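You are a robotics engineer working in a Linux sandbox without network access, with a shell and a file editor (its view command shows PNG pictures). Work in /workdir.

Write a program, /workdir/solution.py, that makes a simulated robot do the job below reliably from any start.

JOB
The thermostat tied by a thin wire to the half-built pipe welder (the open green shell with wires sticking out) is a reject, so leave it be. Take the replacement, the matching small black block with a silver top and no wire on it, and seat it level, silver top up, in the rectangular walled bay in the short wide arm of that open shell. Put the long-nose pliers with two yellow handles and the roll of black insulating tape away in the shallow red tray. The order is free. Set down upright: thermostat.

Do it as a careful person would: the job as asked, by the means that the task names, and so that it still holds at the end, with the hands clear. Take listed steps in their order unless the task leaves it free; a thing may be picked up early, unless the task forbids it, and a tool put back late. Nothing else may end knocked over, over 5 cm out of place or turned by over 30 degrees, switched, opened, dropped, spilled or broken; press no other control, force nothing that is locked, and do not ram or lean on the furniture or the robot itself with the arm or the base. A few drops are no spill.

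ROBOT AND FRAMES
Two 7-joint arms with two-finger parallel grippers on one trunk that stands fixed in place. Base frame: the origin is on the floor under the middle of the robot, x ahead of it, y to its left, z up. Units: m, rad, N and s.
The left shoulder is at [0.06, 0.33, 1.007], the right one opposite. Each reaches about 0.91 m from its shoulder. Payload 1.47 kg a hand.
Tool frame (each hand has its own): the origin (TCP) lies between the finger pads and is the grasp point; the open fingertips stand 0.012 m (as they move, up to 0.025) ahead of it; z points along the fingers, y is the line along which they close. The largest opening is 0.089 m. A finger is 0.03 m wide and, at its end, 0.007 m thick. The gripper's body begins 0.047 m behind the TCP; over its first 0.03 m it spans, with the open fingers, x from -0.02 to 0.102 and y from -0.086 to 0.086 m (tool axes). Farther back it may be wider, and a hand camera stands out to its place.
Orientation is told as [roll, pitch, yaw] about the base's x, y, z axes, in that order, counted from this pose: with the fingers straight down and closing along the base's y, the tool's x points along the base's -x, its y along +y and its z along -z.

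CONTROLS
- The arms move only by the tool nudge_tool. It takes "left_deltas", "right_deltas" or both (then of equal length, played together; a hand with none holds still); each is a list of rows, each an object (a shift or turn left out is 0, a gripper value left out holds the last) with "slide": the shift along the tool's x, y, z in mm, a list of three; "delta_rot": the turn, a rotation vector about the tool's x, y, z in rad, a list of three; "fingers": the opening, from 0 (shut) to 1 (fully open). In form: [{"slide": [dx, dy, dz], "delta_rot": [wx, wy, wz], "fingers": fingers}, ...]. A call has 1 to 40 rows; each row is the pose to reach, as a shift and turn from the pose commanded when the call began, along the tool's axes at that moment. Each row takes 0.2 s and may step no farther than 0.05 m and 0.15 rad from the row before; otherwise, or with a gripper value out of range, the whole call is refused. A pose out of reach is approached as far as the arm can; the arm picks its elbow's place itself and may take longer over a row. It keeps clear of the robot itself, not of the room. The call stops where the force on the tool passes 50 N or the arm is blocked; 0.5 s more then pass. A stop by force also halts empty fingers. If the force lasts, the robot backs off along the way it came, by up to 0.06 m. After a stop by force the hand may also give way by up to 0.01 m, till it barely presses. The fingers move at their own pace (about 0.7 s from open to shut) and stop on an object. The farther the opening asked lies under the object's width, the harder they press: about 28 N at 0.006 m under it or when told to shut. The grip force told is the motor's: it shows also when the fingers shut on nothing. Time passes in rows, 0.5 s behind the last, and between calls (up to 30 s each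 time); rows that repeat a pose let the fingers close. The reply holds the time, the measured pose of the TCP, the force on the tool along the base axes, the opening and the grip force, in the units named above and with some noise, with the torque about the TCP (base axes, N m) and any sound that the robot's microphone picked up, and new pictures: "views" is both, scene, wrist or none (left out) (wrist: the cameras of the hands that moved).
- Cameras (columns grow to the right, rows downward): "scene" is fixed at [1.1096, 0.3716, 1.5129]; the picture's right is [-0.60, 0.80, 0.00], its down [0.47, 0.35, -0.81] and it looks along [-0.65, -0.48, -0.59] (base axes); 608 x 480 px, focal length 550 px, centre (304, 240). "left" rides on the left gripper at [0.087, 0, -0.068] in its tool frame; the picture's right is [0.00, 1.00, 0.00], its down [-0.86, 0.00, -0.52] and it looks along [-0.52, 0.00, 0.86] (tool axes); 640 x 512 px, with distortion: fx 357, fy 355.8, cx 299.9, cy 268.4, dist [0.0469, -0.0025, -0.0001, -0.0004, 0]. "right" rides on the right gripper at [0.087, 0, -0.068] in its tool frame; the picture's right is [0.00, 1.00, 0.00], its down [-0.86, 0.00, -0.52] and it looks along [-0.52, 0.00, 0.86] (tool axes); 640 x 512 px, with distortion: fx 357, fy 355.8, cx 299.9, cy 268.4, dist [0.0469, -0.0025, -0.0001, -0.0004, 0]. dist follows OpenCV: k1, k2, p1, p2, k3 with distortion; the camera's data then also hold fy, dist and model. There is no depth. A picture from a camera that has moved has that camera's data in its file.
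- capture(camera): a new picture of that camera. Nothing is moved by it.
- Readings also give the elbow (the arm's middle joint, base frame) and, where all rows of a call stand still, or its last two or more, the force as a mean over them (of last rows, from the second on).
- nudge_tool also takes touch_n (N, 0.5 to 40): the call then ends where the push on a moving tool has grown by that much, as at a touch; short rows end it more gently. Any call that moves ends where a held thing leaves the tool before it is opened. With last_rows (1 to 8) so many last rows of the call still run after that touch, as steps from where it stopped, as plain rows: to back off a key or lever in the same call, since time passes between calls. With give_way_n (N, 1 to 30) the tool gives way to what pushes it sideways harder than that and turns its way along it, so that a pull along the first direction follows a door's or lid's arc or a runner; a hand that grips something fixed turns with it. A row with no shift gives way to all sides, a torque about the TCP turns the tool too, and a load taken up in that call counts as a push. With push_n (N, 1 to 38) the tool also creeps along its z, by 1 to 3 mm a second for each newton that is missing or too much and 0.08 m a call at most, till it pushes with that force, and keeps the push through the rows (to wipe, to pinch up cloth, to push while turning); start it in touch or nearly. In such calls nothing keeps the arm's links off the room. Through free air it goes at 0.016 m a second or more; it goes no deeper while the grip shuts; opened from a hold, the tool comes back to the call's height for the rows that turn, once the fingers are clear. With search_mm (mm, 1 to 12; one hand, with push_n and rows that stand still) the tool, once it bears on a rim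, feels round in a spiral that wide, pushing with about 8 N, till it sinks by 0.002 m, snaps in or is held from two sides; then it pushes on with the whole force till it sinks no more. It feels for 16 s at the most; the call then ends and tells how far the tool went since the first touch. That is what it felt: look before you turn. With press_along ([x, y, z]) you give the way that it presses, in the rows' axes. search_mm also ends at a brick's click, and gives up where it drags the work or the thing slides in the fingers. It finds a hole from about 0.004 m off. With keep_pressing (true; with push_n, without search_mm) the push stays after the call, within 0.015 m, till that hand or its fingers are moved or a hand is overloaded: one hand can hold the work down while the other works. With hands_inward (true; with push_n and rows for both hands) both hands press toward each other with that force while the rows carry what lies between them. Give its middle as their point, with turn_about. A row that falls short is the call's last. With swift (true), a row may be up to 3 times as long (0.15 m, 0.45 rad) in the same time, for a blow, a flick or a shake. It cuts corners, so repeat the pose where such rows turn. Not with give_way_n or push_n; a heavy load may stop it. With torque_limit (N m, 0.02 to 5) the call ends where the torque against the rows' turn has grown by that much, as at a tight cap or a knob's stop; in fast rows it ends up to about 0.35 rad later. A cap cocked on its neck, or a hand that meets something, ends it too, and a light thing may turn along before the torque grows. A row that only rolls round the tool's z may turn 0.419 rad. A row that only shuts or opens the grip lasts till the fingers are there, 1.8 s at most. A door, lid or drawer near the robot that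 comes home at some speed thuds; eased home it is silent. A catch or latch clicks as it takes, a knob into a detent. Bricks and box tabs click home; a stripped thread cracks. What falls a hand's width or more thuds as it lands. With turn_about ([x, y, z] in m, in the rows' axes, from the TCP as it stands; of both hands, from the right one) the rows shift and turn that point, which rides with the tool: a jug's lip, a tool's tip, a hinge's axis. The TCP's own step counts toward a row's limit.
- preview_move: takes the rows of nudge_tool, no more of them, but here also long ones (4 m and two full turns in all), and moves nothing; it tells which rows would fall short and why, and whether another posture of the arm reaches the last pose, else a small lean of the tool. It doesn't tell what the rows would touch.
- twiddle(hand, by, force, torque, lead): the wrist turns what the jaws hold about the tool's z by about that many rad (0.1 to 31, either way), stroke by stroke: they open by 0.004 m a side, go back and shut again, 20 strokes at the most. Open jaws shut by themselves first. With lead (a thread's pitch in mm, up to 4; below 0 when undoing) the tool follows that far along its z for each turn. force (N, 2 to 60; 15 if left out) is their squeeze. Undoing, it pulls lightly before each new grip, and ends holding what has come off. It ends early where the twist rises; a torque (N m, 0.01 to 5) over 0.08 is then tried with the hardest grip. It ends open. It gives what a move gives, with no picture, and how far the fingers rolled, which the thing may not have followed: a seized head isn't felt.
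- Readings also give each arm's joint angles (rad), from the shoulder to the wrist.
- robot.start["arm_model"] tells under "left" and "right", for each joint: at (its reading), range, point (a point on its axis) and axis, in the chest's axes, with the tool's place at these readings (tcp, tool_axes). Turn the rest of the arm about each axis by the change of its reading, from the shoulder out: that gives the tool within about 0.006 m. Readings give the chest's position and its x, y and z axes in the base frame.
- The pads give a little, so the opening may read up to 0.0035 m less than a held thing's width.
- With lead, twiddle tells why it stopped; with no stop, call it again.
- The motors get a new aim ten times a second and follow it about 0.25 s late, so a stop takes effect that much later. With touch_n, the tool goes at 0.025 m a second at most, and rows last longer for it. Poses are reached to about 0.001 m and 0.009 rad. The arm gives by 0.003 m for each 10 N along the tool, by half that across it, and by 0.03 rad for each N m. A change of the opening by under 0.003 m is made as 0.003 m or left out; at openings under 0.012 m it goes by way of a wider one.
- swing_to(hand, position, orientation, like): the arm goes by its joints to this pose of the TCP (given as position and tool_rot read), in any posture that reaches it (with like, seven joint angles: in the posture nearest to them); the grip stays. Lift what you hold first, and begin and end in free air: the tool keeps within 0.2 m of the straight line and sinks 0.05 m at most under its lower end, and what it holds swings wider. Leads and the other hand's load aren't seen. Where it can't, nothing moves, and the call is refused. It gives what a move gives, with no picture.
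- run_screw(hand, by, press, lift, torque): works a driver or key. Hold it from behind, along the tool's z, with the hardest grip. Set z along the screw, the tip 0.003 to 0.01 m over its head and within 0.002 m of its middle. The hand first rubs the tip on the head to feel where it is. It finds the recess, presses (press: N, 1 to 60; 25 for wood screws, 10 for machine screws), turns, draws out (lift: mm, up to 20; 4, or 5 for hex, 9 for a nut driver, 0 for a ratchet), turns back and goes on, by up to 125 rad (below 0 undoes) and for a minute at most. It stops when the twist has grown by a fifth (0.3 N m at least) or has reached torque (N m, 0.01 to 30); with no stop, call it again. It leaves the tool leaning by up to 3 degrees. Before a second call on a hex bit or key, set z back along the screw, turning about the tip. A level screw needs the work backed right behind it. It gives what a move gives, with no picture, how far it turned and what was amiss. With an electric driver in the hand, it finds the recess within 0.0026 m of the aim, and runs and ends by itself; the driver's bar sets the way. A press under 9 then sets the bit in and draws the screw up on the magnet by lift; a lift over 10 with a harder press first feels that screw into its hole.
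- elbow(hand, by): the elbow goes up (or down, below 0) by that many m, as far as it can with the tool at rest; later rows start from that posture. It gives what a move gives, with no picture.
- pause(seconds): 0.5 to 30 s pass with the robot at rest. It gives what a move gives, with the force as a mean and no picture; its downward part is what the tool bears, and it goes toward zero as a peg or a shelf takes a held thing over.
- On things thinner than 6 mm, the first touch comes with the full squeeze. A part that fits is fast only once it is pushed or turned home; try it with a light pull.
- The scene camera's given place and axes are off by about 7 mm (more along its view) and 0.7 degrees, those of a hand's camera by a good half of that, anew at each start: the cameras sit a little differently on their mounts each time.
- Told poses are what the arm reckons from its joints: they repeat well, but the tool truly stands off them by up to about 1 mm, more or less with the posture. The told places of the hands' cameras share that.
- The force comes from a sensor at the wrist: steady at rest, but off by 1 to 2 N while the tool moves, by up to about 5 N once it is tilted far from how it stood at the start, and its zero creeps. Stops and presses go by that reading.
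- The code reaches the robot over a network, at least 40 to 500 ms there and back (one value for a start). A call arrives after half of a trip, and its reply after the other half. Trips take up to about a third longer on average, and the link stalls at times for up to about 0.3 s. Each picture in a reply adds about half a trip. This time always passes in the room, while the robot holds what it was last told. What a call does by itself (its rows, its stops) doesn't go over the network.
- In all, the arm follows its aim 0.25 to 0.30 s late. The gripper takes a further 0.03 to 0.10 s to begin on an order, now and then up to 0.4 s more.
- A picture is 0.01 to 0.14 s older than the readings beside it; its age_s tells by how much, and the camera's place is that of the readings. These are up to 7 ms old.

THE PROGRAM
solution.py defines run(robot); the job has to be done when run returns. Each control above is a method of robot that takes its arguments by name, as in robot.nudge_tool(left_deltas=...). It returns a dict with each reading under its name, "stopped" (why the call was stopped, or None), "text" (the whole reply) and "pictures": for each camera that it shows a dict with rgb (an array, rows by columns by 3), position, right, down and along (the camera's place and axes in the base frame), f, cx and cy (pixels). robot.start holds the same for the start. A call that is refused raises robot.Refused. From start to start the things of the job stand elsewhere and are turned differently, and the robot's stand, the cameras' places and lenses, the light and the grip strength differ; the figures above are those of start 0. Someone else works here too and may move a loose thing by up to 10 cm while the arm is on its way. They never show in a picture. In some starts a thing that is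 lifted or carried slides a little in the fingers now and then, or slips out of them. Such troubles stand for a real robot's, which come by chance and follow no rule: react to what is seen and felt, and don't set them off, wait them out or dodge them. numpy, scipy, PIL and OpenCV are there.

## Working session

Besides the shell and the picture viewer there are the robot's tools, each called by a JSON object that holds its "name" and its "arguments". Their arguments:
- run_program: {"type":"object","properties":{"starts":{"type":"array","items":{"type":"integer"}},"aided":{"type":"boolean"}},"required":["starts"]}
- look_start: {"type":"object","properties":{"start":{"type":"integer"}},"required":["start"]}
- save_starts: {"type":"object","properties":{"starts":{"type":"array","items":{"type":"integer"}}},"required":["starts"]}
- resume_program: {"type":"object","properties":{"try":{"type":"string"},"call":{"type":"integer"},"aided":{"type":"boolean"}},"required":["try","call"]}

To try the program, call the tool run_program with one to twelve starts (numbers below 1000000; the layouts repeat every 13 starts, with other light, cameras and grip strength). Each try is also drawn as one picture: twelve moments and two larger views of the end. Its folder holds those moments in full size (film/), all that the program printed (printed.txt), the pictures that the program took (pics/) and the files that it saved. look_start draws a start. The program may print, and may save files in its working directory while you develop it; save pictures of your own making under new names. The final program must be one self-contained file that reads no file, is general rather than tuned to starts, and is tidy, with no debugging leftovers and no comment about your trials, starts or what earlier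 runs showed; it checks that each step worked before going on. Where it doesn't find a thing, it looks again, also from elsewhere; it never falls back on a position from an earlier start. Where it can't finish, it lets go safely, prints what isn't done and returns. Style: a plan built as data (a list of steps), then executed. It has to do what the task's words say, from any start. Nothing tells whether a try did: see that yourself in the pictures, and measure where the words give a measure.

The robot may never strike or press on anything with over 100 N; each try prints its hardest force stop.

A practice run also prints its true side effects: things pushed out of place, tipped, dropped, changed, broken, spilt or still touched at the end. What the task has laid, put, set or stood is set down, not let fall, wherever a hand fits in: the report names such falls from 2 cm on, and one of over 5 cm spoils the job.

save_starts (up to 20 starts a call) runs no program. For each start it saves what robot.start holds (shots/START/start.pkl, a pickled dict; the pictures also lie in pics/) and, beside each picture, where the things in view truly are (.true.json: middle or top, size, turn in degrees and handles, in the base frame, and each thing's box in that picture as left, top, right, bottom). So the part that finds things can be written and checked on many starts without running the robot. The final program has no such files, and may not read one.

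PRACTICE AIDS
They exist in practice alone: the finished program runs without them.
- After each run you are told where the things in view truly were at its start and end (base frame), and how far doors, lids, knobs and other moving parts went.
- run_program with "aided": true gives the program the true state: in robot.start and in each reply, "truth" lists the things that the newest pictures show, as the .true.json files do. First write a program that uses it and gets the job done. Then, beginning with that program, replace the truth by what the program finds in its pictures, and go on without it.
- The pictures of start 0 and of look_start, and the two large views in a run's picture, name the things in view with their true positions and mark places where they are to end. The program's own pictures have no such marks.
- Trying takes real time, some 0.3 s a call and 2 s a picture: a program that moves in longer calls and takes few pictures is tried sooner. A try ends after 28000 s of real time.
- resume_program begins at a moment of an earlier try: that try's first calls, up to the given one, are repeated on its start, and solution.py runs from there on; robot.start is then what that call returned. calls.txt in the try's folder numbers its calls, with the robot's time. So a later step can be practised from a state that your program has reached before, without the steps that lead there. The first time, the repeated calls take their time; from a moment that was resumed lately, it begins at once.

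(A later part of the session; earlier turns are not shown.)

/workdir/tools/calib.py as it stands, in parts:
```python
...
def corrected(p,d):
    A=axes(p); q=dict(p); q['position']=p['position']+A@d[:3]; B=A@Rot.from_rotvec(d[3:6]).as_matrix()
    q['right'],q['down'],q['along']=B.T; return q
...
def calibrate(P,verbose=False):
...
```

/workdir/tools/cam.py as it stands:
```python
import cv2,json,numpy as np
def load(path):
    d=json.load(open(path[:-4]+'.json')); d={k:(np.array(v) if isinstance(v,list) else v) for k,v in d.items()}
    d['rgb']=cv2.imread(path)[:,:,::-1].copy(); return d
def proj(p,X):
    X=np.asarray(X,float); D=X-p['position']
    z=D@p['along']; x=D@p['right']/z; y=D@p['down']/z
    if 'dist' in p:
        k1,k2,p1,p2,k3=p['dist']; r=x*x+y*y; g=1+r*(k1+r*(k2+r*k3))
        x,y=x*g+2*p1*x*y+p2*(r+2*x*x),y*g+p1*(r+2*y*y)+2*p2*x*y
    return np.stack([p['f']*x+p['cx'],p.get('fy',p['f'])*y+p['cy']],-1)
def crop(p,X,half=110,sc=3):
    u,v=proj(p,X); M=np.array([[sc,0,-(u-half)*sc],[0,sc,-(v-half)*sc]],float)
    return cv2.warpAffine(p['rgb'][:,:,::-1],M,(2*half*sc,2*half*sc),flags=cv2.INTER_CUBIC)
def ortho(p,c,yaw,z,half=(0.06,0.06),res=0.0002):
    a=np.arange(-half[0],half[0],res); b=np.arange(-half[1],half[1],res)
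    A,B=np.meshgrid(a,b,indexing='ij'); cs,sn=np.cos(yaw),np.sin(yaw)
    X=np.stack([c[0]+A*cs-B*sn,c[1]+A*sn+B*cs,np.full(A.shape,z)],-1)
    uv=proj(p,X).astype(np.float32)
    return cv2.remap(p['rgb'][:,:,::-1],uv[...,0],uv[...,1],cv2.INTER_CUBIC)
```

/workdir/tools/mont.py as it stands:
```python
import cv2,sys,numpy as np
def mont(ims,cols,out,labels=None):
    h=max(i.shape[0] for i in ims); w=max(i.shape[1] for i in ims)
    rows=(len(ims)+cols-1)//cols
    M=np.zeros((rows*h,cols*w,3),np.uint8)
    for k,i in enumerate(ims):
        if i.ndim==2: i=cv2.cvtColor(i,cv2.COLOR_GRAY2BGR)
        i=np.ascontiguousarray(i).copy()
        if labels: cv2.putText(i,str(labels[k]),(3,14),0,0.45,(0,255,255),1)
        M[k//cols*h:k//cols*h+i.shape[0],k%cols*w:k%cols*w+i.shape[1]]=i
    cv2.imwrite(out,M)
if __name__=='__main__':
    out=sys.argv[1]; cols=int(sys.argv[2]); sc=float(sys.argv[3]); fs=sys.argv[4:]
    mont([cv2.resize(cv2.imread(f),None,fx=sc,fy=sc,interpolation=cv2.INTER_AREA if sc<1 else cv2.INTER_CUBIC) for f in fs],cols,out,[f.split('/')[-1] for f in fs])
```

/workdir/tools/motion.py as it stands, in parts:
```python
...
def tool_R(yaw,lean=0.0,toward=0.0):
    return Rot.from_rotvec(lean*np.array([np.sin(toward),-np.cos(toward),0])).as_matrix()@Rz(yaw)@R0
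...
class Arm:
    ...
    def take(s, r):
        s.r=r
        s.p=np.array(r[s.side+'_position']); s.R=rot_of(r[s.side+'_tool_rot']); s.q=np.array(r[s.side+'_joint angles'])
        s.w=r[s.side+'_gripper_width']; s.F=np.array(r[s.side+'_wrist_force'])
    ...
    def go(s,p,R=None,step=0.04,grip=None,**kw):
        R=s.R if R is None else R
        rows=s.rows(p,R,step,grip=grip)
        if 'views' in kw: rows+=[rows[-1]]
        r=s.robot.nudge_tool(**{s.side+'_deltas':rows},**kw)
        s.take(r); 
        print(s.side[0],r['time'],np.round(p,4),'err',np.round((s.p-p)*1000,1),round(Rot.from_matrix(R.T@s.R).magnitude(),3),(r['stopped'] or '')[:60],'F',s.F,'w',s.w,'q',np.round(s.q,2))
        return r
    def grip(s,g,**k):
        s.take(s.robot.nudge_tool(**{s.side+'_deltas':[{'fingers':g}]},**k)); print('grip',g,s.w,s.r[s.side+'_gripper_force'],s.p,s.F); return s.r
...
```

{"name": "run_program", "arguments": {"starts": [0,11], "aided": true}}

```text
start 0: the program ran to its end; ended at 52 s after 17 calls; force stops 0; side effects: none; picture: runs/004_start0/film.png
truly, at the start (base frame, m): spare thermostat middle [0.547, -0.009, 0.815], turned 158.0 degrees; thermostat bay of the half-built welder top [0.532, 0.179, 0.802], turned -73.0 degrees; long-nose pliers middle [0.569, -0.096, 0.805], turned -162.0 degrees; thermostat tray middle [0.74, -0.25, 0.822], turned -75.0 degrees; insulating tape middle [0.558, -0.48, 0.809], turned -174.0 degrees; cord brown core middle [0.561, 0.157, 0.822]; black lamp link middle [0.555, 0.181, 0.813]; short red lamp lead middle [0.564, 0.197, 0.826]; short lead sleeve middle [0.569, 0.205, 0.829], turned -23.0 degrees; half-built pipe welder middle [0.539, 0.172, 0.82], turned -73.0 degrees;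 long red lamp lead middle [0.602, 0.166, 0.825]; cord blue core middle [0.609, 0.148, 0.822]; cord grommet middle [0.616, 0.056, 0.808], turned -76.0 degrees; rubber band middle [0.541, 0.245, 0.822]; long-nose pliers moving arm middle [0.549, -0.125, 0.805], turned to 0.0 degrees (shut 0.0, open -14.0); splice sleeve middle [0.618, 0.163, 0.826], turned -23.0 degrees
truly, at the end (base frame, m): spare thermostat middle [0.547, -0.009, 0.815], turned 158.0 degrees; thermostat bay of the half-built welder top [0.532, 0.179, 0.802], turned -73.0 degrees; long-nose pliers middle [0.569, -0.096, 0.805], turned -162.0 degrees; thermostat tray middle [0.74, -0.25, 0.822], turned -75.0 degrees; insulating tape middle [0.558, -0.48, 0.809], turned -174.0 degrees; cord brown core middle [0.561, 0.157, 0.822]; short red lamp lead middle [0.564, 0.197, 0.826]; short lead sleeve middle [0.569, 0.205, 0.829], turned -23.0 degrees; long red lamp lead middle [0.602, 0.166, 0.825]; cord blue core middle [0.609, 0.148, 0.822]; half-built pipe welder middle [0.539, 0.172, 0.82], turned -73.0 degrees; splice sleeve middle [0.618, 0.163, 0.826], turned -23.0 degrees; rubber band middle [0.541, 0.245, 0.822]; long-nose pliers moving arm middle [0.549, -0.125, 0.805], turned to 0.0 degrees (shut 0.0, open -14.0); thermostat capillary middle [0.603, 0.213, 0.823]; bubble wrap middle [0.538, 0.272, 0.82], its own corners [[0.542, 0.319, 0.817], [0.562, 0.245, 0.827], [0.58, 0.233, 0.826], [0.55, 0.315, 0.809]], 44% lying open
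truly, parts that move: long-nose pliers moving arm turns from 0 (shut) to -14 (open) degrees: 0 at the start, 0 to 0 on the way, 0 at the end; finished welder dial turns from 0 (shut) to 240 (open) degrees: 0 at the start, 0 to 0 on the way, 0 at the end
l 3.4 [0.45 0.35 1.1 ] err [0.2 1.  0.3] 0.005  F [ 0.  -0.1 -0.1] w 0.0888 q [ 0.15 -0.29 -0.17  1.96 -0.04  1.48 -1.58]
r 6.2 [ 0.5667 -0.1383  0.9298] err [ 0.2 -0.3  0.1] 0.004  F [-0.2  0.3  0. ] w 0.0888 q [ 1.42  0.32 -1.14  2.02  0.42  0.82 -2.08]
r 9.1 [ 0.5304 -0.1406  0.9229] err [-0.3 -0.3  0.1] 0.011  F [-0.1  0.2 -0.3] w 0.0888 q [ 1.8   0.35 -1.49  2.17  0.51  0.79 -1.12]
r 12.3 [ 0.508  -0.1055  0.9215] err [0.9 0.6 0.6] 0.006  F [-0.2  0.2 -0.1] w 0.0888 q [ 1.9   0.62 -1.59  2.15  0.81  0.95 -0.1 ]
r 15.9 [ 0.5377 -0.0681  0.93  ] err [-0.9  0.5 -0.2] 0.001  F [-0.2  0.  -0.1] w 0.0888 q [ 1.76  0.9  -1.58  1.95  1.04  1.18  1.21]
r 19.6 [ 0.6753 -0.2556  0.9672] err [ 0.7 -0.3 -0.2] 0.004  F [-0.2 -0.1 -0.2] w 0.0888 q [ 1.29  0.61 -1.32  1.96  1.02  0.64 -0.69]
r 23.4 [ 0.6678 -0.2598  0.9726] err [-0.6  0.1 -0.1] 0.005  F [-0.3 -0.2  0. ] w 0.0888 q [ 1.16  0.42 -1.14  1.92  0.63  0.65 -1.94]
r 26.6 [ 0.7092 -0.2543  0.9864] err [ 0.5 -0.2  0.1] 0.002  F [-0.4  0.1  0. ] w 0.0888 q [ 0.69  0.61 -0.82  1.38  0.5   1.14 -2.9 ]
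r 29.7 [ 0.5414 -0.4933  0.9289] err [-0.9  0.5 -1. ] 0.006  F [-0.2  0.1  0. ] w 0.0888 q [ 0.97  0.15 -1.34  2.17  0.26  0.75 -2.46]
r 34.5 [ 0.4756 -0.4641  0.8973] err [ 0.4 -0.6  0.1] 0.004  F [-0.3 -0.1 -0.3] w 0.0888 q [ 1.78  0.48 -1.99  2.64  1.44  0.4  -1.26]
r 37.6 [ 0.6  -0.25  1.1 ] err [ 0.1  1.  -0.3] 0.005  F [-0.2  0.  -0.1] w 0.0 q [ 1.78  0.7  -1.96  1.99  0.92  1.   -0.59]
r 41.2 [ 0.5  -0.05  1.  ] err [ 0.4 -0.4  0.7] 0.004  F [-0.1  0.2  0. ] w 0.0888 q [ 1.7   0.53 -1.41  1.73  0.53  1.36 -1.38]
l 47.5 [0.5  0.12 0.99] err [-0.6 -0.2 -1.8] 0.005  F [ 0.9  0.1 -0.8] w 0.0888 q [ 0.08 -0.02  0.03  2.2   1.03  1.13  1.12]
grip 0.7 0.0616 0.0 [ 0.5    -0.0502  1.0006] [-0.4  0.  -0.1]
grip 0.26 0.0228 0.1 [ 0.5    -0.0502  1.0006] [-0.4  0.  -0.2]

start 11: the program ran to its end; ended at 51 s after 17 calls; force stops 0; side effects: none; picture: runs/004_start11/film.png
truly, at the start (base frame, m): spare thermostat middle [0.637, 0.009, 0.815], turned -112.0 degrees; thermostat bay of the half-built welder top [0.632, 0.229, 0.802], turned -73.0 degrees; long-nose pliers middle [0.738, -0.078, 0.805], turned -176.0 degrees; thermostat tray middle [0.819, -0.166, 0.817], turned -90.0 degrees; insulating tape middle [0.912, -0.502, 0.811], turned 15.0 degrees; cord brown core middle [0.661, 0.207, 0.822]; short red lamp lead middle [0.664, 0.248, 0.826]; half-built pipe welder middle [0.639, 0.222, 0.82], turned -73.0 degrees; short lead sleeve middle [0.669, 0.255, 0.829], turned -23.0 degrees; rubber band middle [0.641, 0.295, 0.822]
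truly, at the end (base frame, m): spare thermostat middle [0.637, 0.009, 0.815], turned -112.0 degrees; thermostat bay of the half-built welder top [0.632, 0.229, 0.802], turned -73.0 degrees; long-nose pliers middle [0.738, -0.078, 0.805], turned -176.0 degrees; thermostat tray middle [0.819, -0.166, 0.817], turned -90.0 degrees; insulating tape middle [0.912, -0.502, 0.811], turned 15.0 degrees; cord brown core middle [0.661, 0.207, 0.822]; half-built pipe welder middle [0.639, 0.222, 0.82], turned -73.0 degrees; long red lamp lead middle [0.702, 0.216, 0.825]; cord blue core middle [0.709, 0.197, 0.823]; rubber band middle [0.641, 0.295, 0.822]; splice sleeve middle [0.718, 0.213, 0.827], turned -23.0 degrees; cord grommet middle [0.716, 0.106, 0.808], turned -76.0 degrees; long-nose pliers moving arm middle [0.712, -0.101, 0.805], turned to 0.0 degrees (shut 0.0, open -14.0); bubble wrap middle [0.638, 0.322, 0.82], its own corners [[0.642, 0.369, 0.817], [0.662, 0.295, 0.827], [0.68, 0.283, 0.826], [0.65, 0.365, 0.809]], 44% lying open; wide sleeve middle [0.737, 0.128, 0.801], turned -137.0 degrees; wide sleeve middle [0.749, 0.149, 0.801], turned -14.0 degrees
truly, parts that move: long-nose pliers moving arm turns from 0 (shut) to -14 (open) degrees: 0 at the start, 0 to 0 on the way, 0 at the end; finished welder dial turns from 0 (shut) to 240 (open) degrees: 0 at the start, 0 to 0 on the way, 0 at the end
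l 3.4 [0.45 0.35 1.1 ] err [-0.7  0.4 -0.3] 0.004  F [-0.5  0.4 -0.2] w 0.0888 q [ 0.45 -0.32 -0.41  1.96 -0.13  1.48 -1.5 ]
r 6.8 [ 0.7357 -0.1203  0.9298] err [-0.1  0.5 -0.1] 0.007  F [0.  0.  0.1] w 0.0888 q [ 0.64  0.82 -0.59  1.13  0.49  1.13 -2.08]
r 9.6 [ 0.6994 -0.1226  0.9229] err [-0.4 -0.4 -0.9] 0.007  F [-0.2  0.3 -0.3] w 0.0888 q [ 0.87  0.74 -0.81  1.39  0.64  1.06 -1.16]
r 12.7 [ 0.677  -0.0875  0.9215] err [0.1 0.2 0.5] 0.008  F [-0.2 -0.2 -0.2] w 0.0888 q [ 1.06  0.79 -0.99  1.44  0.75  1.09 -0.02]
r 16.1 [ 0.7067 -0.0501  0.93  ] err [ 0.  -0.  -0.3] 0.004  F [-0.2  0.1 -0.3] w 0.0888 q [ 0.99  1.   -1.11  1.13  0.94  1.27  1.37]
r 19.7 [ 0.7543 -0.1716  0.9622] err [ 0.3  0.1 -0.2] 0.003  F [-0.2  0.  -0.1] w 0.0888 q [ 0.99  0.76 -1.    1.55  0.86  0.68 -0.39]
r 23.3 [ 0.7468 -0.1758  0.9676] err [0.2 0.  0.4] 0.002  F [-0.2 -0.2 -0.1] w 0.0888 q [ 0.82  0.65 -0.78  1.5   0.55  0.75 -1.72]
r 26.4 [ 0.7882 -0.1703  0.9814] err [-3.  -1.4 -1.9] 0.035  F [-0.3 -0.1 -0.2] w 0.0888 q [ 0.3   1.11 -0.43  0.38  0.37  1.48 -2.56]
r 27.9 [ 0.8954 -0.5153  0.9309] err [-104.9  321.6   45.8] 0.715  F [-0.6  0.2 -0.3] w 0.0888 q [ 0.24  1.05 -0.22  0.48  0.18  1.42 -2.51]
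r 33.7 [ 0.8296 -0.4861  0.8993] err [-0.3 -0.6 -0.6] 0.003  F [-0.2  0.  -0.6] w 0.0888 q [ 0.14  0.89 -0.51  1.26  0.67  0.52 -0.41]
r 36.9 [ 0.6  -0.25  1.1 ] err [-1.  -0.3  0.5] 0.005  F [ 0.1 -0.1 -0.3] w 0.0 q [ 0.87 -0.22 -0.66  2.06 -0.28  0.72  0.21]
r 40.4 [ 0.5  -0.05  1.  ] err [-0.7 -0.8  0.8] 0.006  F [ 0.5 -0.3 -0.4] w 0.0888 q [ 1.11  0.18 -0.6   1.76  0.11  1.24 -1.09]
l 46.6 [0.5  0.12 0.99] err [ 0.2 -0.9  0.5] 0.004  F [1.3 1.9 0.7] w 0.0888 q [ 0.32 -0.02 -0.22  2.2   1.03  1.13  1.12]
grip 0.7 0.0621 0.0 [ 0.4992 -0.0507  1.0007] [-0.3  0.  -0.1]
grip 0.26 0.0227 0.0 [ 0.4993 -0.0507  1.0007] [-0.3 -0.2 -0.5]
```

```bash
cd /workdir; for d in $(ls -d runs/* | tail -2); do cat $d/printed.txt | cut -c1-200; ls $d/pics/*.png | xargs -n1 basename | tr '\n' ' '; done
```

```text
l 3.4 [0.45 0.35 1.1 ] err [0.2 1.  0.3] 0.005  F [ 0.  -0.1 -0.1] w 0.0888 q [ 0.15 -0.29 -0.17  1.96 -0.04  1.48 -1.58]
r 6.2 [ 0.5667 -0.1383  0.9298] err [ 0.2 -0.3  0.1] 0.004  F [-0.2  0.3  0. ] w 0.0888 q [ 1.42  0.32 -1.14  2.02  0.42  0.82 -2.08]
r 9.1 [ 0.5304 -0.1406  0.9229] err [-0.3 -0.3  0.1] 0.011  F [-0.1  0.2 -0.3] w 0.0888 q [ 1.8   0.35 -1.49  2.17  0.51  0.79 -1.12]
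r 12.3 [ 0.508  -0.1055  0.9215] err [0.9 0.6 0.6] 0.006  F [-0.2  0.2 -0.1] w 0.0888 q [ 1.9   0.62 -1.59  2.15  0.81  0.95 -0.1 ]
r 15.9 [ 0.5377 -0.0681  0.93  ] err [-0.9  0.5 -0.2] 0.001  F [-0.2  0.  -0.1] w 0.0888 q [ 1.76  0.9  -1.58  1.95  1.04  1.18  1.21]
r 19.6 [ 0.6753 -0.2556  0.9672] err [ 0.7 -0.3 -0.2] 0.004  F [-0.2 -0.1 -0.2] w 0.0888 q [ 1.29  0.61 -1.32  1.96  1.02  0.64 -0.69]
r 23.4 [ 0.6678 -0.2598  0.9726] err [-0.6  0.1 -0.1] 0.005  F [-0.3 -0.2  0. ] w 0.0888 q [ 1.16  0.42 -1.14  1.92  0.63  0.65 -1.94]
r 26.6 [ 0.7092 -0.2543  0.9864] err [ 0.5 -0.2  0.1] 0.002  F [-0.4  0.1  0. ] w 0.0888 q [ 0.69  0.61 -0.82  1.38  0.5   1.14 -2.9 ]
r 29.7 [ 0.5414 -0.4933  0.9289] err [-0.9  0.5 -1. ] 0.006  F [-0.2  0.1  0. ] w 0.0888 q [ 0.97  0.15 -1.34  2.17  0.26  0.75 -2.46]
r 34.5 [ 0.4756 -0.4641  0.8973] err [ 0.4 -0.6  0.1] 0.004  F [-0.3 -0.1 -0.3] w 0.0888 q [ 1.78  0.48 -1.99  2.64  1.44  0.4  -1.26]
r 37.6 [ 0.6  -0.25  1.1 ] err [ 0.1  1.  -0.3] 0.005  F [-0.2  0.  -0.1] w 0.0 q [ 1.78  0.7  -1.96  1.99  0.92  1.   -0.59]
r 41.2 [ 0.5  -0.05  1.  ] err [ 0.4 -0.4  0.7] 0.004  F [-0.1  0.2  0. ] w 0.0888 q [ 1.7   0.53 -1.41  1.73  0.53  1.36 -1.38]
l 47.5 [0.5  0.12 0.99] err [-0.6 -0.2 -1.8] 0.005  F [ 0.9  0.1 -0.8] w 0.0888 q [ 0.08 -0.02  0.03  2.2   1.03  1.13  1.12]
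grip 0.7 0.0616 0.0 [ 0.5    -0.0502  1.0006] [-0.4  0.  -0.1]
grip 0.26 0.0228 0.1 [ 0.5    -0.0502  1.0006] [-0.4  0.  -0.2]
000_left.png 000_right.png 000_scene.png 002_right.png 004_right.png 005_right.png 007_right.png 008_right.png 010_right.png 011_right.png 013_right.png 014_right.png 016_right.png 019_left.png 022_left.png 024_left.png l 3.4 [0.45 0.35 1.1 ] err [-0.7  0.4 -0.3] 0.004  F [-0.5  0.4 -0.2] w 0.0888 q [ 0.45 -0.32 -0.41  1.96 -0.13  1.48 -1.5 ]
r 6.8 [ 0.7357 -0.1203  0.9298] err [-0.1  0.5 -0.1] 0.007  F [0.  0.  0.1] w 0.0888 q [ 0.64  0.82 -0.59  1.13  0.49  1.13 -2.08]
r 9.6 [ 0.6994 -0.1226  0.9229] err [-0.4 -0.4 -0.9] 0.007  F [-0.2  0.3 -0.3] w 0.0888 q [ 0.87  0.74 -0.81  1.39  0.64  1.06 -1.16]
r 12.7 [ 0.677  -0.0875  0.9215] err [0.1 0.2 0.5] 0.008  F [-0.2 -0.2 -0.2] w 0.0888 q [ 1.06  0.79 -0.99  1.44  0.75  1.09 -0.02]
r 16.1 [ 0.7067 -0.0501  0.93  ] err [ 0.  -0.  -0.3] 0.004  F [-0.2  0.1 -0.3] w 0.0888 q [ 0.99  1.   -1.11  1.13  0.94  1.27  1.37]
r 19.7 [ 0.7543 -0.1716  0.9622] err [ 0.3  0.1 -0.2] 0.003  F [-0.2  0.  -0.1] w 0.0888 q [ 0.99  0.76 -1.    1.55  0.86  0.68 -0.39]
r 23.3 [ 0.7468 -0.1758  0.9676] err [0.2 0.  0.4] 0.002  F [-0.2 -0.2 -0.1] w 0.0888 q [ 0.82  0.65 -0.78  1.5   0.55  0.75 -1.72]
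r 26.4 [ 0.7882 -0.1703  0.9814] err [-3.  -1.4 -1.9] 0.035  F [-0.3 -0.1 -0.2] w 0.0888 q [ 0.3   1.11 -0.43  0.38  0.37  1.48 -2.56]
r 27.9 [ 0.8954 -0.5153  0.9309] err [-104.9  321.6   45.8] 0.715  F [-0.6  0.2 -0.3] w 0.0888 q [ 0.24  1.05 -0.22  0.48  0.18  1.42 -2.51]
r 33.7 [ 0.8296 -0.4861  0.8993] err [-0.3 -0.6 -0.6] 0.003  F [-0.2  0.  -0.6] w 0.0888 q [ 0.14  0.89 -0.51  1.26  0.67  0.52 -0.41]
r 36.9 [ 0.6  -0.25  1.1 ] err [-1.  -0.3  0.5] 0.005  F [ 0.1 -0.1 -0.3] w 0.0 q [ 0.87 -0.22 -0.66  2.06 -0.28  0.72  0.21]
r 40.4 [ 0.5  -0.05  1.  ] err [-0.7 -0.8  0.8] 0.006  F [ 0.5 -0.3 -0.4] w 0.0888 q [ 1.11  0.18 -0.6   1.76  0.11  1.24 -1.09]
l 46.6 [0.5  0.12 0.99] err [ 0.2 -0.9  0.5] 0.004  F [1.3 1.9 0.7] w 0.0888 q [ 0.32 -0.02 -0.22  2.2   1.03  1.13  1.12]
grip 0.7 0.0621 0.0 [ 0.4992 -0.0507  1.0007] [-0.3  0.  -0.1]
grip 0.26 0.0227 0.0 [ 0.4993 -0.0507  1.0007] [-0.3 -0.2 -0.5]
000_left.png 000_right.png 000_scene.png 002_right.png 004_right.png 005_right.png 007_right.png 008_right.png 010_right.png 011_right.png 013_right.png 014_right.png 016_right.png 019_left.png 022_left.png 024_left.png 
```

```bash
cd /workdir; python3 tools/mont.py view/a.png 3 0.9 runs/004_start0/pics/{005,008,013,016}_right.png runs/004_start11/pics/{014,008}_right.png runs/004_start0/pics/{019,022,024}_left.png
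```

```text
(no output)
```

View /workdir/view/a.png

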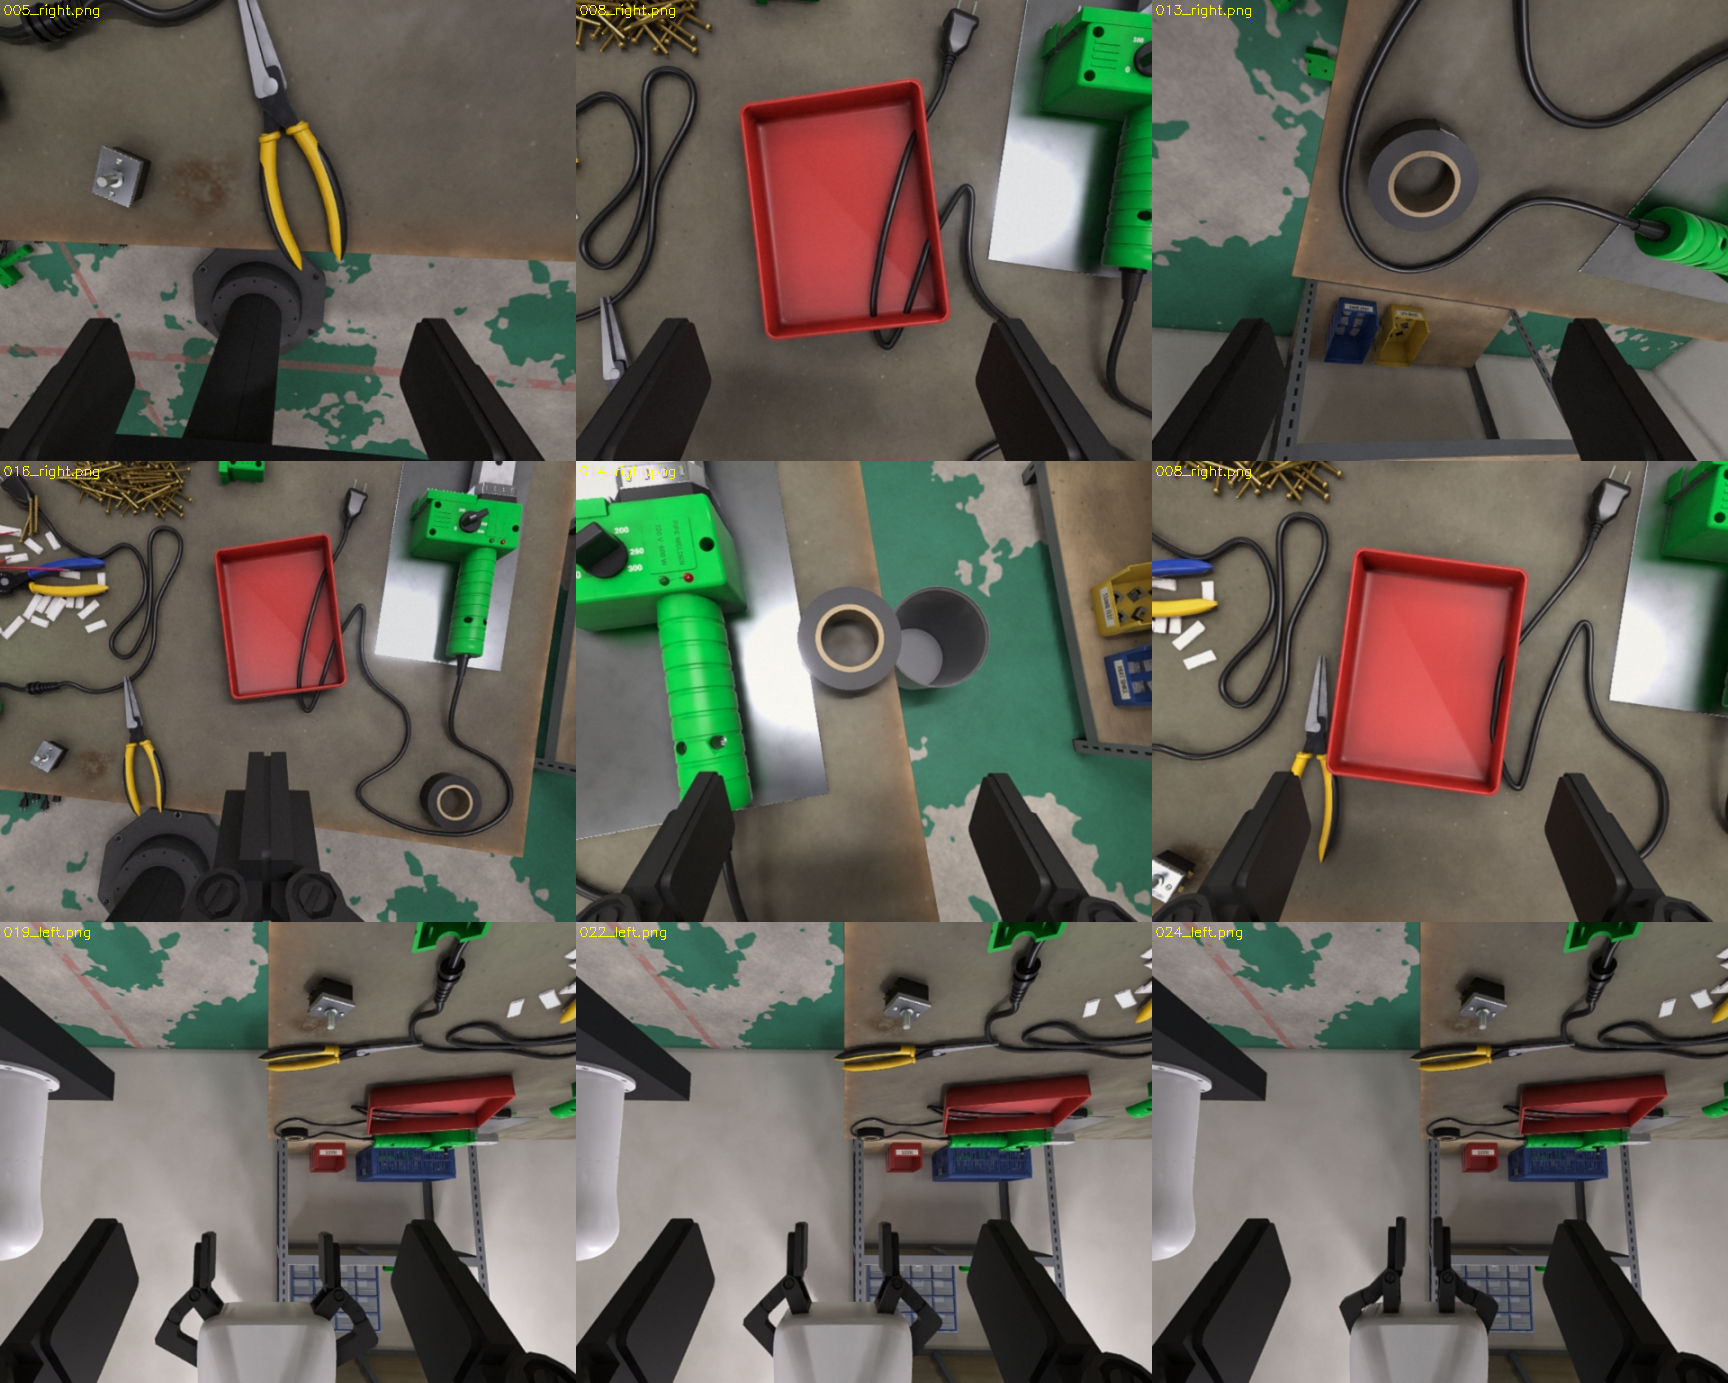

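```bash
cd /workdir; cat >> tools/cam.py <<'E'
def grid(im,half,res,step=10):
    im=im.copy()
    for k in range(-200,201,step):
        r=int(round((k*0.001+half[0])/res)); c=int(round((k*0.001+half[1])/res))
        cv2.line(im,(0,r),(8,r),(0,255,255),1); cv2.line(im,(c,0),(c,8),(0,255,255),1)
        cv2.putText(im,str(k),(10,r+4),0,0.35,(0,255,255),1); cv2.putText(im,str(k),(c-8,20),0,0.35,(0,255,255),1)
        for j in range(-200,201,step):
            cv2.circle(im,(int(round((j*0.001+half[1])/res)),r),1,(255,255,0),-1)
    return im
E
python3 - <<'E'
import sys; sys.path.insert(0,'tools')
from cam import *; from calib import *; from mont import mont
np.set_printoptions(precision=1,suppress=True)
ids=['002','004','005','007','008','010','011','013','014','016']
P={i:load(f'runs/004_start0/pics/{i}_right.png') for i in ids}
d=calibrate(list(P.values())); print(d*1000); np.save('view/d0r.npy',d)
Q={i:corrected(p,d) for i,p in P.items()}
half=(0.095,0.04);res=0.0002
ims=[grid(ortho(Q[i],[0.596-0.02*np.cos(.314),-0.096-0.02*np.sin(.314)],np.radians(18),0.806,half,res),half,res) for i in ['002','005','007']]
p=load('runs/004_start0/pics/022_left.png'); p=corrected(p,np.load('view/d0.npy'))
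# finger profile in the plane through the right tcp
a=np.arange(-0.035,0.155,res); b=np.arange(-0.03,0.10,res); A,B=np.meshgrid(a,b,indexing='ij')
X=np.stack([0.5+B,np.full(A.shape,-0.05+0.015),1.0+A],-1); uv=proj(p,X).astype(np.float32)
im=cv2.remap(p['rgb'][:,:,::-1],uv[...,0],uv[...,1],cv2.INTER_CUBIC); im=(255*(im/255)**0.6).astype(np.uint8)
for k in range(-30,160,10):
    for j in range(-30,100,10): cv2.circle(im,(int((j+30)*5),int((k+35)*5)),2,(0,0,255) if j==0 or k==0 else (255,255,0),-1)
cv2.imwrite('view/a.png',np.hstack(ims+[im[:950]]))
E
```

```text
[ 0.9 -1.2  7.4  0.8  0.6  0.6]
```

View /workdir/view/a.png

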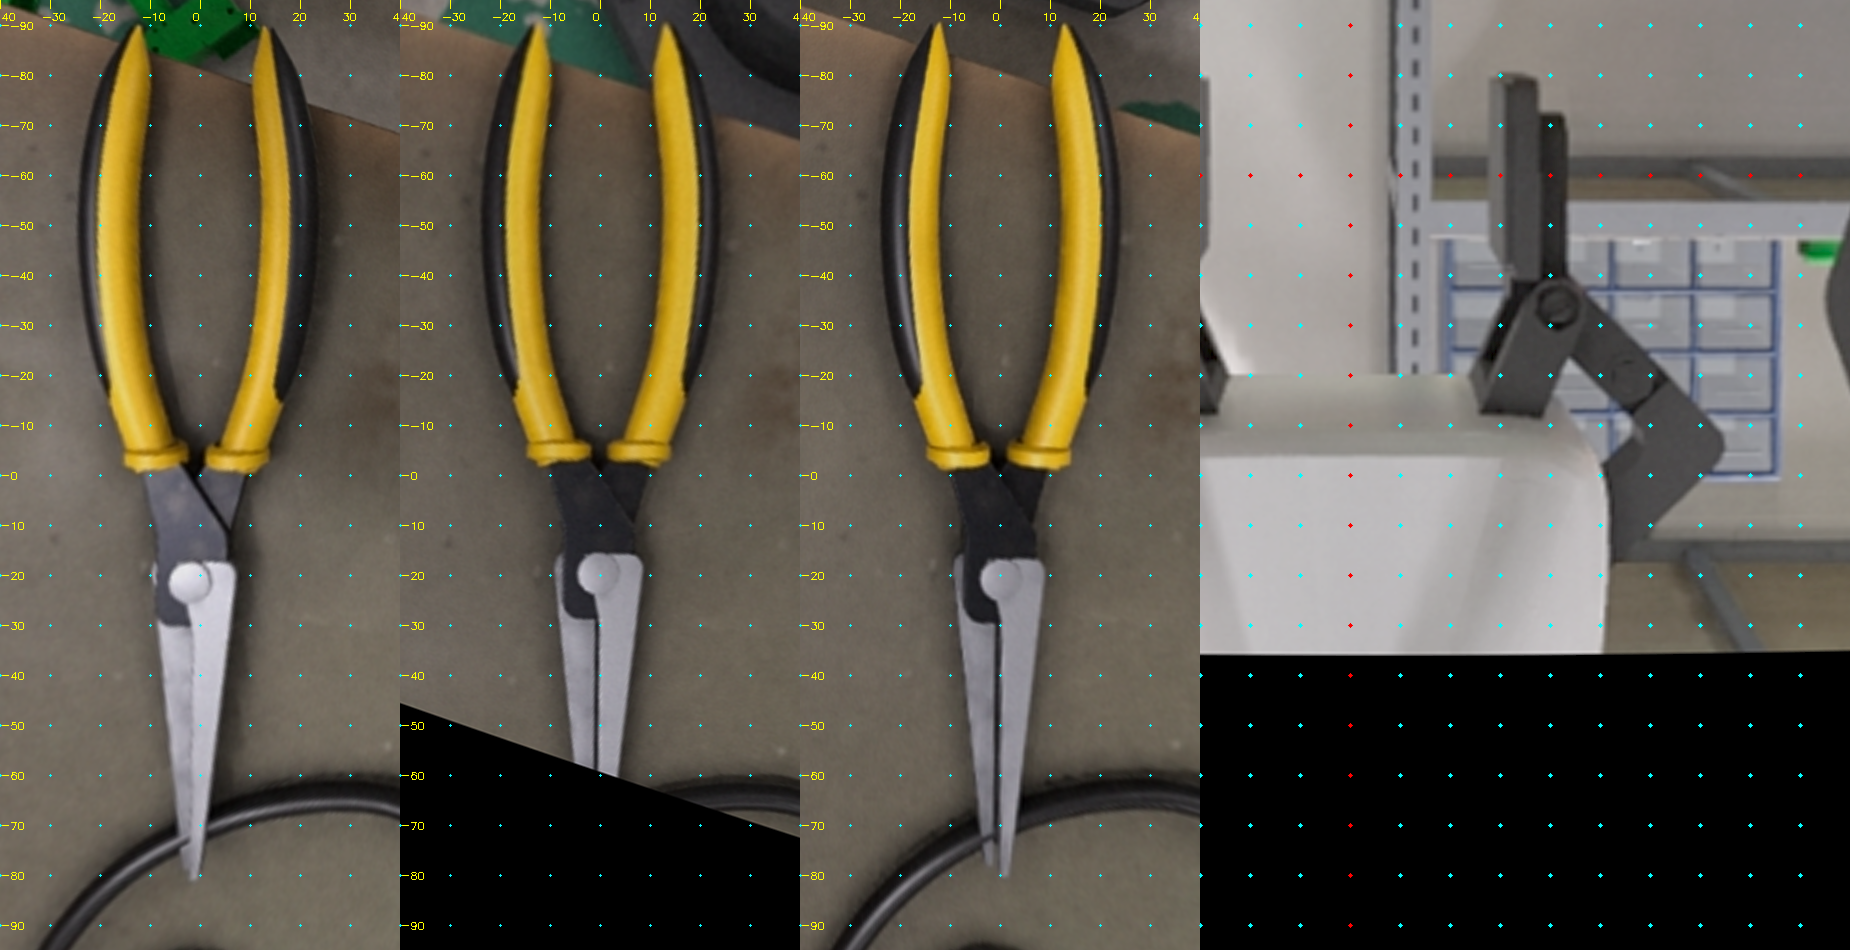

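```bash
cd /workdir; cat > solution.py <<'E'
import sys; sys.path.insert(0,'/workdir/tools')
import numpy as np
exec(open('/workdir/tools/motion.py').read())
LOG=open('log.txt','w')
def print(*a): LOG.write(' '.join(map(str,a))+'\n'); LOG.flush()
def run(robot):
    L=Arm(robot,'left'); A=Arm(robot,'right')
    def tr(r,n):
        for t in r['truth']:
            if t['name']==n: return t
    def show(r):
        t=tr(r,'long-nose pliers'); print('   PL',t['centre'],t['yaw'],t['tilt'],t['foot_top_z'],tr(r,'long-nose pliers moving arm')['now'])
    L.go([0.45,0.35,1.1],tool_R(1.57))
    r=robot.start
    for x in (-13,-25,-45,-62,-72):
        piv=np.array(tr(r,'long-nose pliers moving arm')['pivot']); yaw=np.radians(tr(r,'long-nose pliers')['yaw'])+np.pi
        g=piv[:2]+x/1000*np.array([np.cos(yaw),np.sin(yaw)])
        print('=== x',x)
        A.go([*g,0.87],tool_R(yaw+np.pi),grip=0.7)
        A.go([*g,0.8265 if x>-40 else 0.8255])
        A.grip(0)
        show(A.go([*g,0.92],views='wrist'))
        A.take(robot.pause(seconds=3)); print(A.F,A.r['right_wrist_torque'])
        A.go([g[0],g[1]-0.1,0.95],tool_R(yaw+np.pi+0.8))
        show(A.go([*g,0.92],tool_R(yaw+np.pi),views='wrist'))
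        A.go([*g,0.85]); A.go([*g,0.826],step=0.003,touch_n=4)
        A.grip(0.7)
        r=A.go([*g,0.92],views='wrist'); show(r)
    A.grip(0)
    for name,xy in (('cord by tape',(0.66,-0.45)),('tray1',(0.74,-0.22)),('tray2',(0.72,-0.283)),('tray3',(0.79,-0.25))):
        print(name)
        A.go([*xy,0.9],tool_R(-3.14,0.2,0),views='wrist')
        A.go([*xy,0.85]); A.go([*xy,0.815],step=0.002,touch_n=2,views='wrist'); print(tr(A.r,'thermostat tray'))
        A.go([*xy,0.9])
E
```

```text
(no output)
```

{"name": "run_program", "arguments": {"starts": [0], "aided": true}}

```text
start 0: the program ran to its end; ended at 161 s after 73 calls; force stops 0; side effects: none; picture: runs/005_start0/film.png
truly, at the start (base frame, m): spare thermostat middle [0.547, -0.009, 0.815], turned 158.0 degrees; thermostat bay of the half-built welder top [0.532, 0.179, 0.802], turned -73.0 degrees; long-nose pliers middle [0.569, -0.096, 0.805], turned -162.0 degrees; thermostat tray middle [0.74, -0.25, 0.822], turned -75.0 degrees; insulating tape middle [0.558, -0.48, 0.809], turned -174.0 degrees; cord brown core middle [0.561, 0.157, 0.822]; black lamp link middle [0.555, 0.181, 0.813]; short red lamp lead middle [0.564, 0.197, 0.826]; short lead sleeve middle [0.569, 0.205, 0.829], turned -23.0 degrees; half-built pipe welder middle [0.539, 0.172, 0.82], turned -73.0 degrees; long red lamp lead middle [0.602, 0.166, 0.825]; cord blue core middle [0.609, 0.148, 0.822]; cord grommet middle [0.616, 0.056, 0.808], turned -76.0 degrees; rubber band middle [0.541, 0.245, 0.822]; long-nose pliers moving arm middle [0.549, -0.125, 0.805], turned to 0.0 degrees (shut 0.0, open -14.0); splice sleeve middle [0.618, 0.163, 0.826], turned -23.0 degrees
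truly, at the end (base frame, m): spare thermostat middle [0.547, -0.009, 0.815], turned 158.0 degrees; thermostat bay of the half-built welder top [0.532, 0.179, 0.802], turned -73.0 degrees; long-nose pliers middle [0.564, -0.079, 0.807], turned -171.0 degrees; thermostat tray middle [0.741, -0.249, 0.819], turned -74.0 degrees; insulating tape middle [0.558, -0.48, 0.809], turned -174.0 degrees; finished welder plug middle [0.891, -0.319, 0.808], turned -11.0 degrees; long brass bolt middle [0.86, -0.097, 0.806], turned 64.0 degrees; long brass bolt middle [0.867, -0.096, 0.813], turned 132.0 degrees; long brass bolt middle [0.878, -0.104, 0.805], turned 71.0 degrees; long brass bolt middle [0.874, -0.104, 0.802], turned -23.0 degrees; long brass bolt middle [0.869, -0.095, 0.806], turned 64.0 degrees; welder cover middle [0.957, -0.235, 0.811], turned -84.0 degrees; long brass bolt middle [0.867, -0.096, 0.802], turned -24.0 degrees; long brass bolt middle [0.875, -0.089, 0.81], turned 118.0 degrees; long brass bolt middle [0.863, -0.084, 0.812], turned -67.0 degrees; long brass bolt middle [0.896, -0.098, 0.808], turned 107.0 degrees
truly, parts that move: long-nose pliers moving arm turns from 0 (shut) to -14 (open) degrees: 0 at the start, -14 to 0 on the way, 0 at the end; finished welder dial turns from 0 (shut) to 240 (open) degrees: 0 at the start, 0 to 0 on the way, 0 at the end
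```

```bash
cd /workdir; d=$(ls -d runs/* | tail -1); grep -v "^[rl] .* 0.9[25] *\]\|0.87 *\]\|0.85 *\]\|0.9 *\]" $d/log.txt | sed -e 's/ q \[.*//' | cut -c1-170; ls $d/pics/*.png | xargs -n1 basename | tr '\n' ' '
```

```text
l 3.5 [0.45 0.35 1.1 ] err [0.  1.  0.2] 0.004  F [ 0.1  0.  -0.1] w 0.0888
=== x -13
r 10.4 [ 0.5836 -0.1     0.8265] err [ 0.2 -0.4  0. ] 0.002  F [-0.2  0.2  0.1] w 0.062
grip 0 0.0204 28.1 [ 0.5836 -0.1006  0.8262] [-0.3 -0.1 -0.1]
   PL [0.567, -0.101, 0.913] -152.0 16 [0.887, 0.938] -14.0
[-0.2  0.1 -1.3] [-0.01, -0.08, 0.0]
   PL [0.566, -0.101, 0.911] -157.0 40 [0.852, 0.97] -14.0
r 26.9 [ 0.5836 -0.1     0.826 ] err [-0.2 -0.1  0.2] 0.004  F [0.6 0.1 1.5] w 0.0092
grip 0.7 0.062 0.1 [ 0.5836 -0.1006  0.8255] [-0.2  0.   0.1]
   PL [0.558, -0.082, 0.806] -172.0 2 [0.798, 0.815] 0.0
=== x -25
r 33.3 [ 0.5602 -0.0905  0.8265] err [ 0.1  0.1 -0.3] 0.008  F [-0.4 -0.2  0.1] w 0.062
grip 0 0.026 27.7 [ 0.5601 -0.0904  0.8264] [-0.2  0.   0. ]
   PL [0.559, -0.088, 0.899] -170.0 1 [0.891, 0.906] -14.0
[-0.2  0.1 -1.6] [-0.02, -0.07, 0.0]
r 50.4 [ 0.5602 -0.0905  0.826 ] err [-0.6 -0.6  0.1] 0.003  F [-0.2 -0.5 -0.5] w 0.026
grip 0.7 0.062 0.0 [ 0.5596 -0.0908  0.8261] [-0.1  0.  -0.1]
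   PL [0.556, -0.085, 0.805] -178.0 0 [0.799, 0.811] 0.0
=== x -45
r 56.6 [ 0.538  -0.0936  0.8255] err [-0.3 -0.7  0.3] 0.001  F [-0.3  0.3  0. ] w 0.062
grip 0 0.0323 27.2 [ 0.5377 -0.0936  0.8263] [-1.   0.1  2.4]
   PL [0.559, -0.088, 0.897] -171.0 0 [0.891, 0.904] -14.0
[-0.6  0.1 -1.5] [-0.02, -0.09, 0.0]
   PL [0.559, -0.087, 0.899] -170.0 4 [0.889, 0.91] -14.0
r 73.6 [ 0.538  -0.0936  0.826 ] err [ 0.5  0.1 -0.1] 0.002  F [ 0.3 -0.5  0.8] w 0.0323
grip 0.7 0.0624 0.0 [ 0.538  -0.0933  0.8251] [-0.2  0.2  0. ]
   PL [0.557, -0.084, 0.805] -178.0 0 [0.799, 0.811] 0.0
=== x -62
r 79.9 [ 0.521  -0.0932  0.8255] err [-0.1 -0.3 -0.4] 0.0  F [-0.5  0.   0.1] w 0.0624
grip 0 0.0321 27.2 [ 0.5209 -0.0932  0.8256] [-0.5  0.   0. ]
   PL [0.559, -0.088, 0.899] -172.0 0 [0.893, 0.905] -14.0
[-0.4  0.  -1.4] [-0.01, -0.05, 0.0]
r 97.0 [ 0.521  -0.0932  0.826 ] err [ 0.1  0.4 -0.1] 0.002  F [-0.2  0.1 -0.4] w 0.0316
grip 0.7 0.0624 0.1 [ 0.5211 -0.0928  0.826 ] [-0.5  0.1  0. ]
   PL [0.562, -0.082, 0.807] -175.0 2 [0.798, 0.815] 0.0
=== x -72
r 103.4 [ 0.5173 -0.0943  0.8255] err [0.2 0.6 0.4] 0.002  F [-0.4 -0.1  0. ] w 0.0624
grip 0 0.0312 28.5 [ 0.5177 -0.0938  0.8264] [-1.  -0.4  2.4]
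   PL [0.565, -0.085, 0.899] -168.0 1 [0.893, 0.905] -14.0
[-0.3 -0.1 -1.3] [0.0, -0.01, 0.0]
   PL [0.566, -0.085, 0.899] -167.0 1 [0.892, 0.905] -14.0
r 120.2 [ 0.5173 -0.0943  0.826 ] err [-0.6  1.  -0.2] 0.0 stopped in row 9 (right hand): the force on the tool changed F [-0.7  0.  -0.6] w 0.0308
grip 0.7 0.0624 0.1 [ 0.5167 -0.0933  0.8258] [-0.6 -0.2  0.1]
   PL [0.564, -0.079, 0.807] -171.0 2 [0.798, 0.815] 0.0
grip 0 0.0 22.9 [ 0.5171 -0.0945  0.9202] [-0.5  0.  -0.1]
cord by tape
r 133.9 [ 0.66  -0.45   0.815] err [-0.2  1.1 11.2] 0.002 stopped in row 14 (right hand): the force on the tool change F [-0.3 -0.1  0.2] w 0.0
{'name': 'thermostat tray', 'centre': [0.74, -0.25, 0.819], 'size': [0.13, 0.17, 0.03], 'yaw': -75.0, 'tilt': 4, 'foot_top_z': [0.8, 0.838]}
tray1
r 144.4 [ 0.74  -0.22   0.815] err [ 0.4  0.6 16.8] 0.0 stopped in row 12 (right hand): the force on the tool change F [-0.4 -0.1  0.6] w 0.0
{'name': 'thermostat tray', 'centre': [0.74, -0.25, 0.818], 'size': [0.13, 0.17, 0.03], 'yaw': -74.0, 'tilt': 3, 'foot_top_z': [0.8, 0.836]}
tray2
r 151.6 [ 0.72  -0.283  0.815] err [ 0.6  0.5 23.6] 0.0 stopped in row 9 (right hand): the force on the tool changed F [0.1 0.  1.5] w 0.0
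{'name': 'thermostat tray', 'centre': [0.741, -0.249, 0.817], 'size': [0.13, 0.17, 0.03], 'yaw': -74.0, 'tilt': 2, 'foot_top_z': [0.8, 0.834]}
tray3
r 159.7 [ 0.79  -0.25   0.815] err [ 0.8  0.1 15.9] 0.0 stopped in row 12 (right hand): the force on the tool change F [-0.5  0.   1.1] w 0.0
{'name': 'thermostat tray', 'centre': [0.741, -0.25, 0.816], 'size': [0.13, 0.17, 0.03], 'yaw': -74.0, 'tilt': 1, 'foot_top_z': [0.8, 0.833]}
000_left.png 000_right.png 000_scene.png 006_right.png 010_right.png 015_right.png 021_right.png 025_right.png 030_right.png 035_right.png 040_right.png 045_right.png 050_right.png 054_right.png 059_right.png 064_right.png 069_right.png 074_right.png 076_right.png 079_right.png 082_right.png 084_right.png 087_right.png 089_right.png 092_right.png 094_right.png 
```

```bash
cd /workdir; python3 tools/mont.py view/a.png 3 0.7 runs/005_start0/pics/{021,050,054,059,089,094}_right.png
```

```text
(no output)
```

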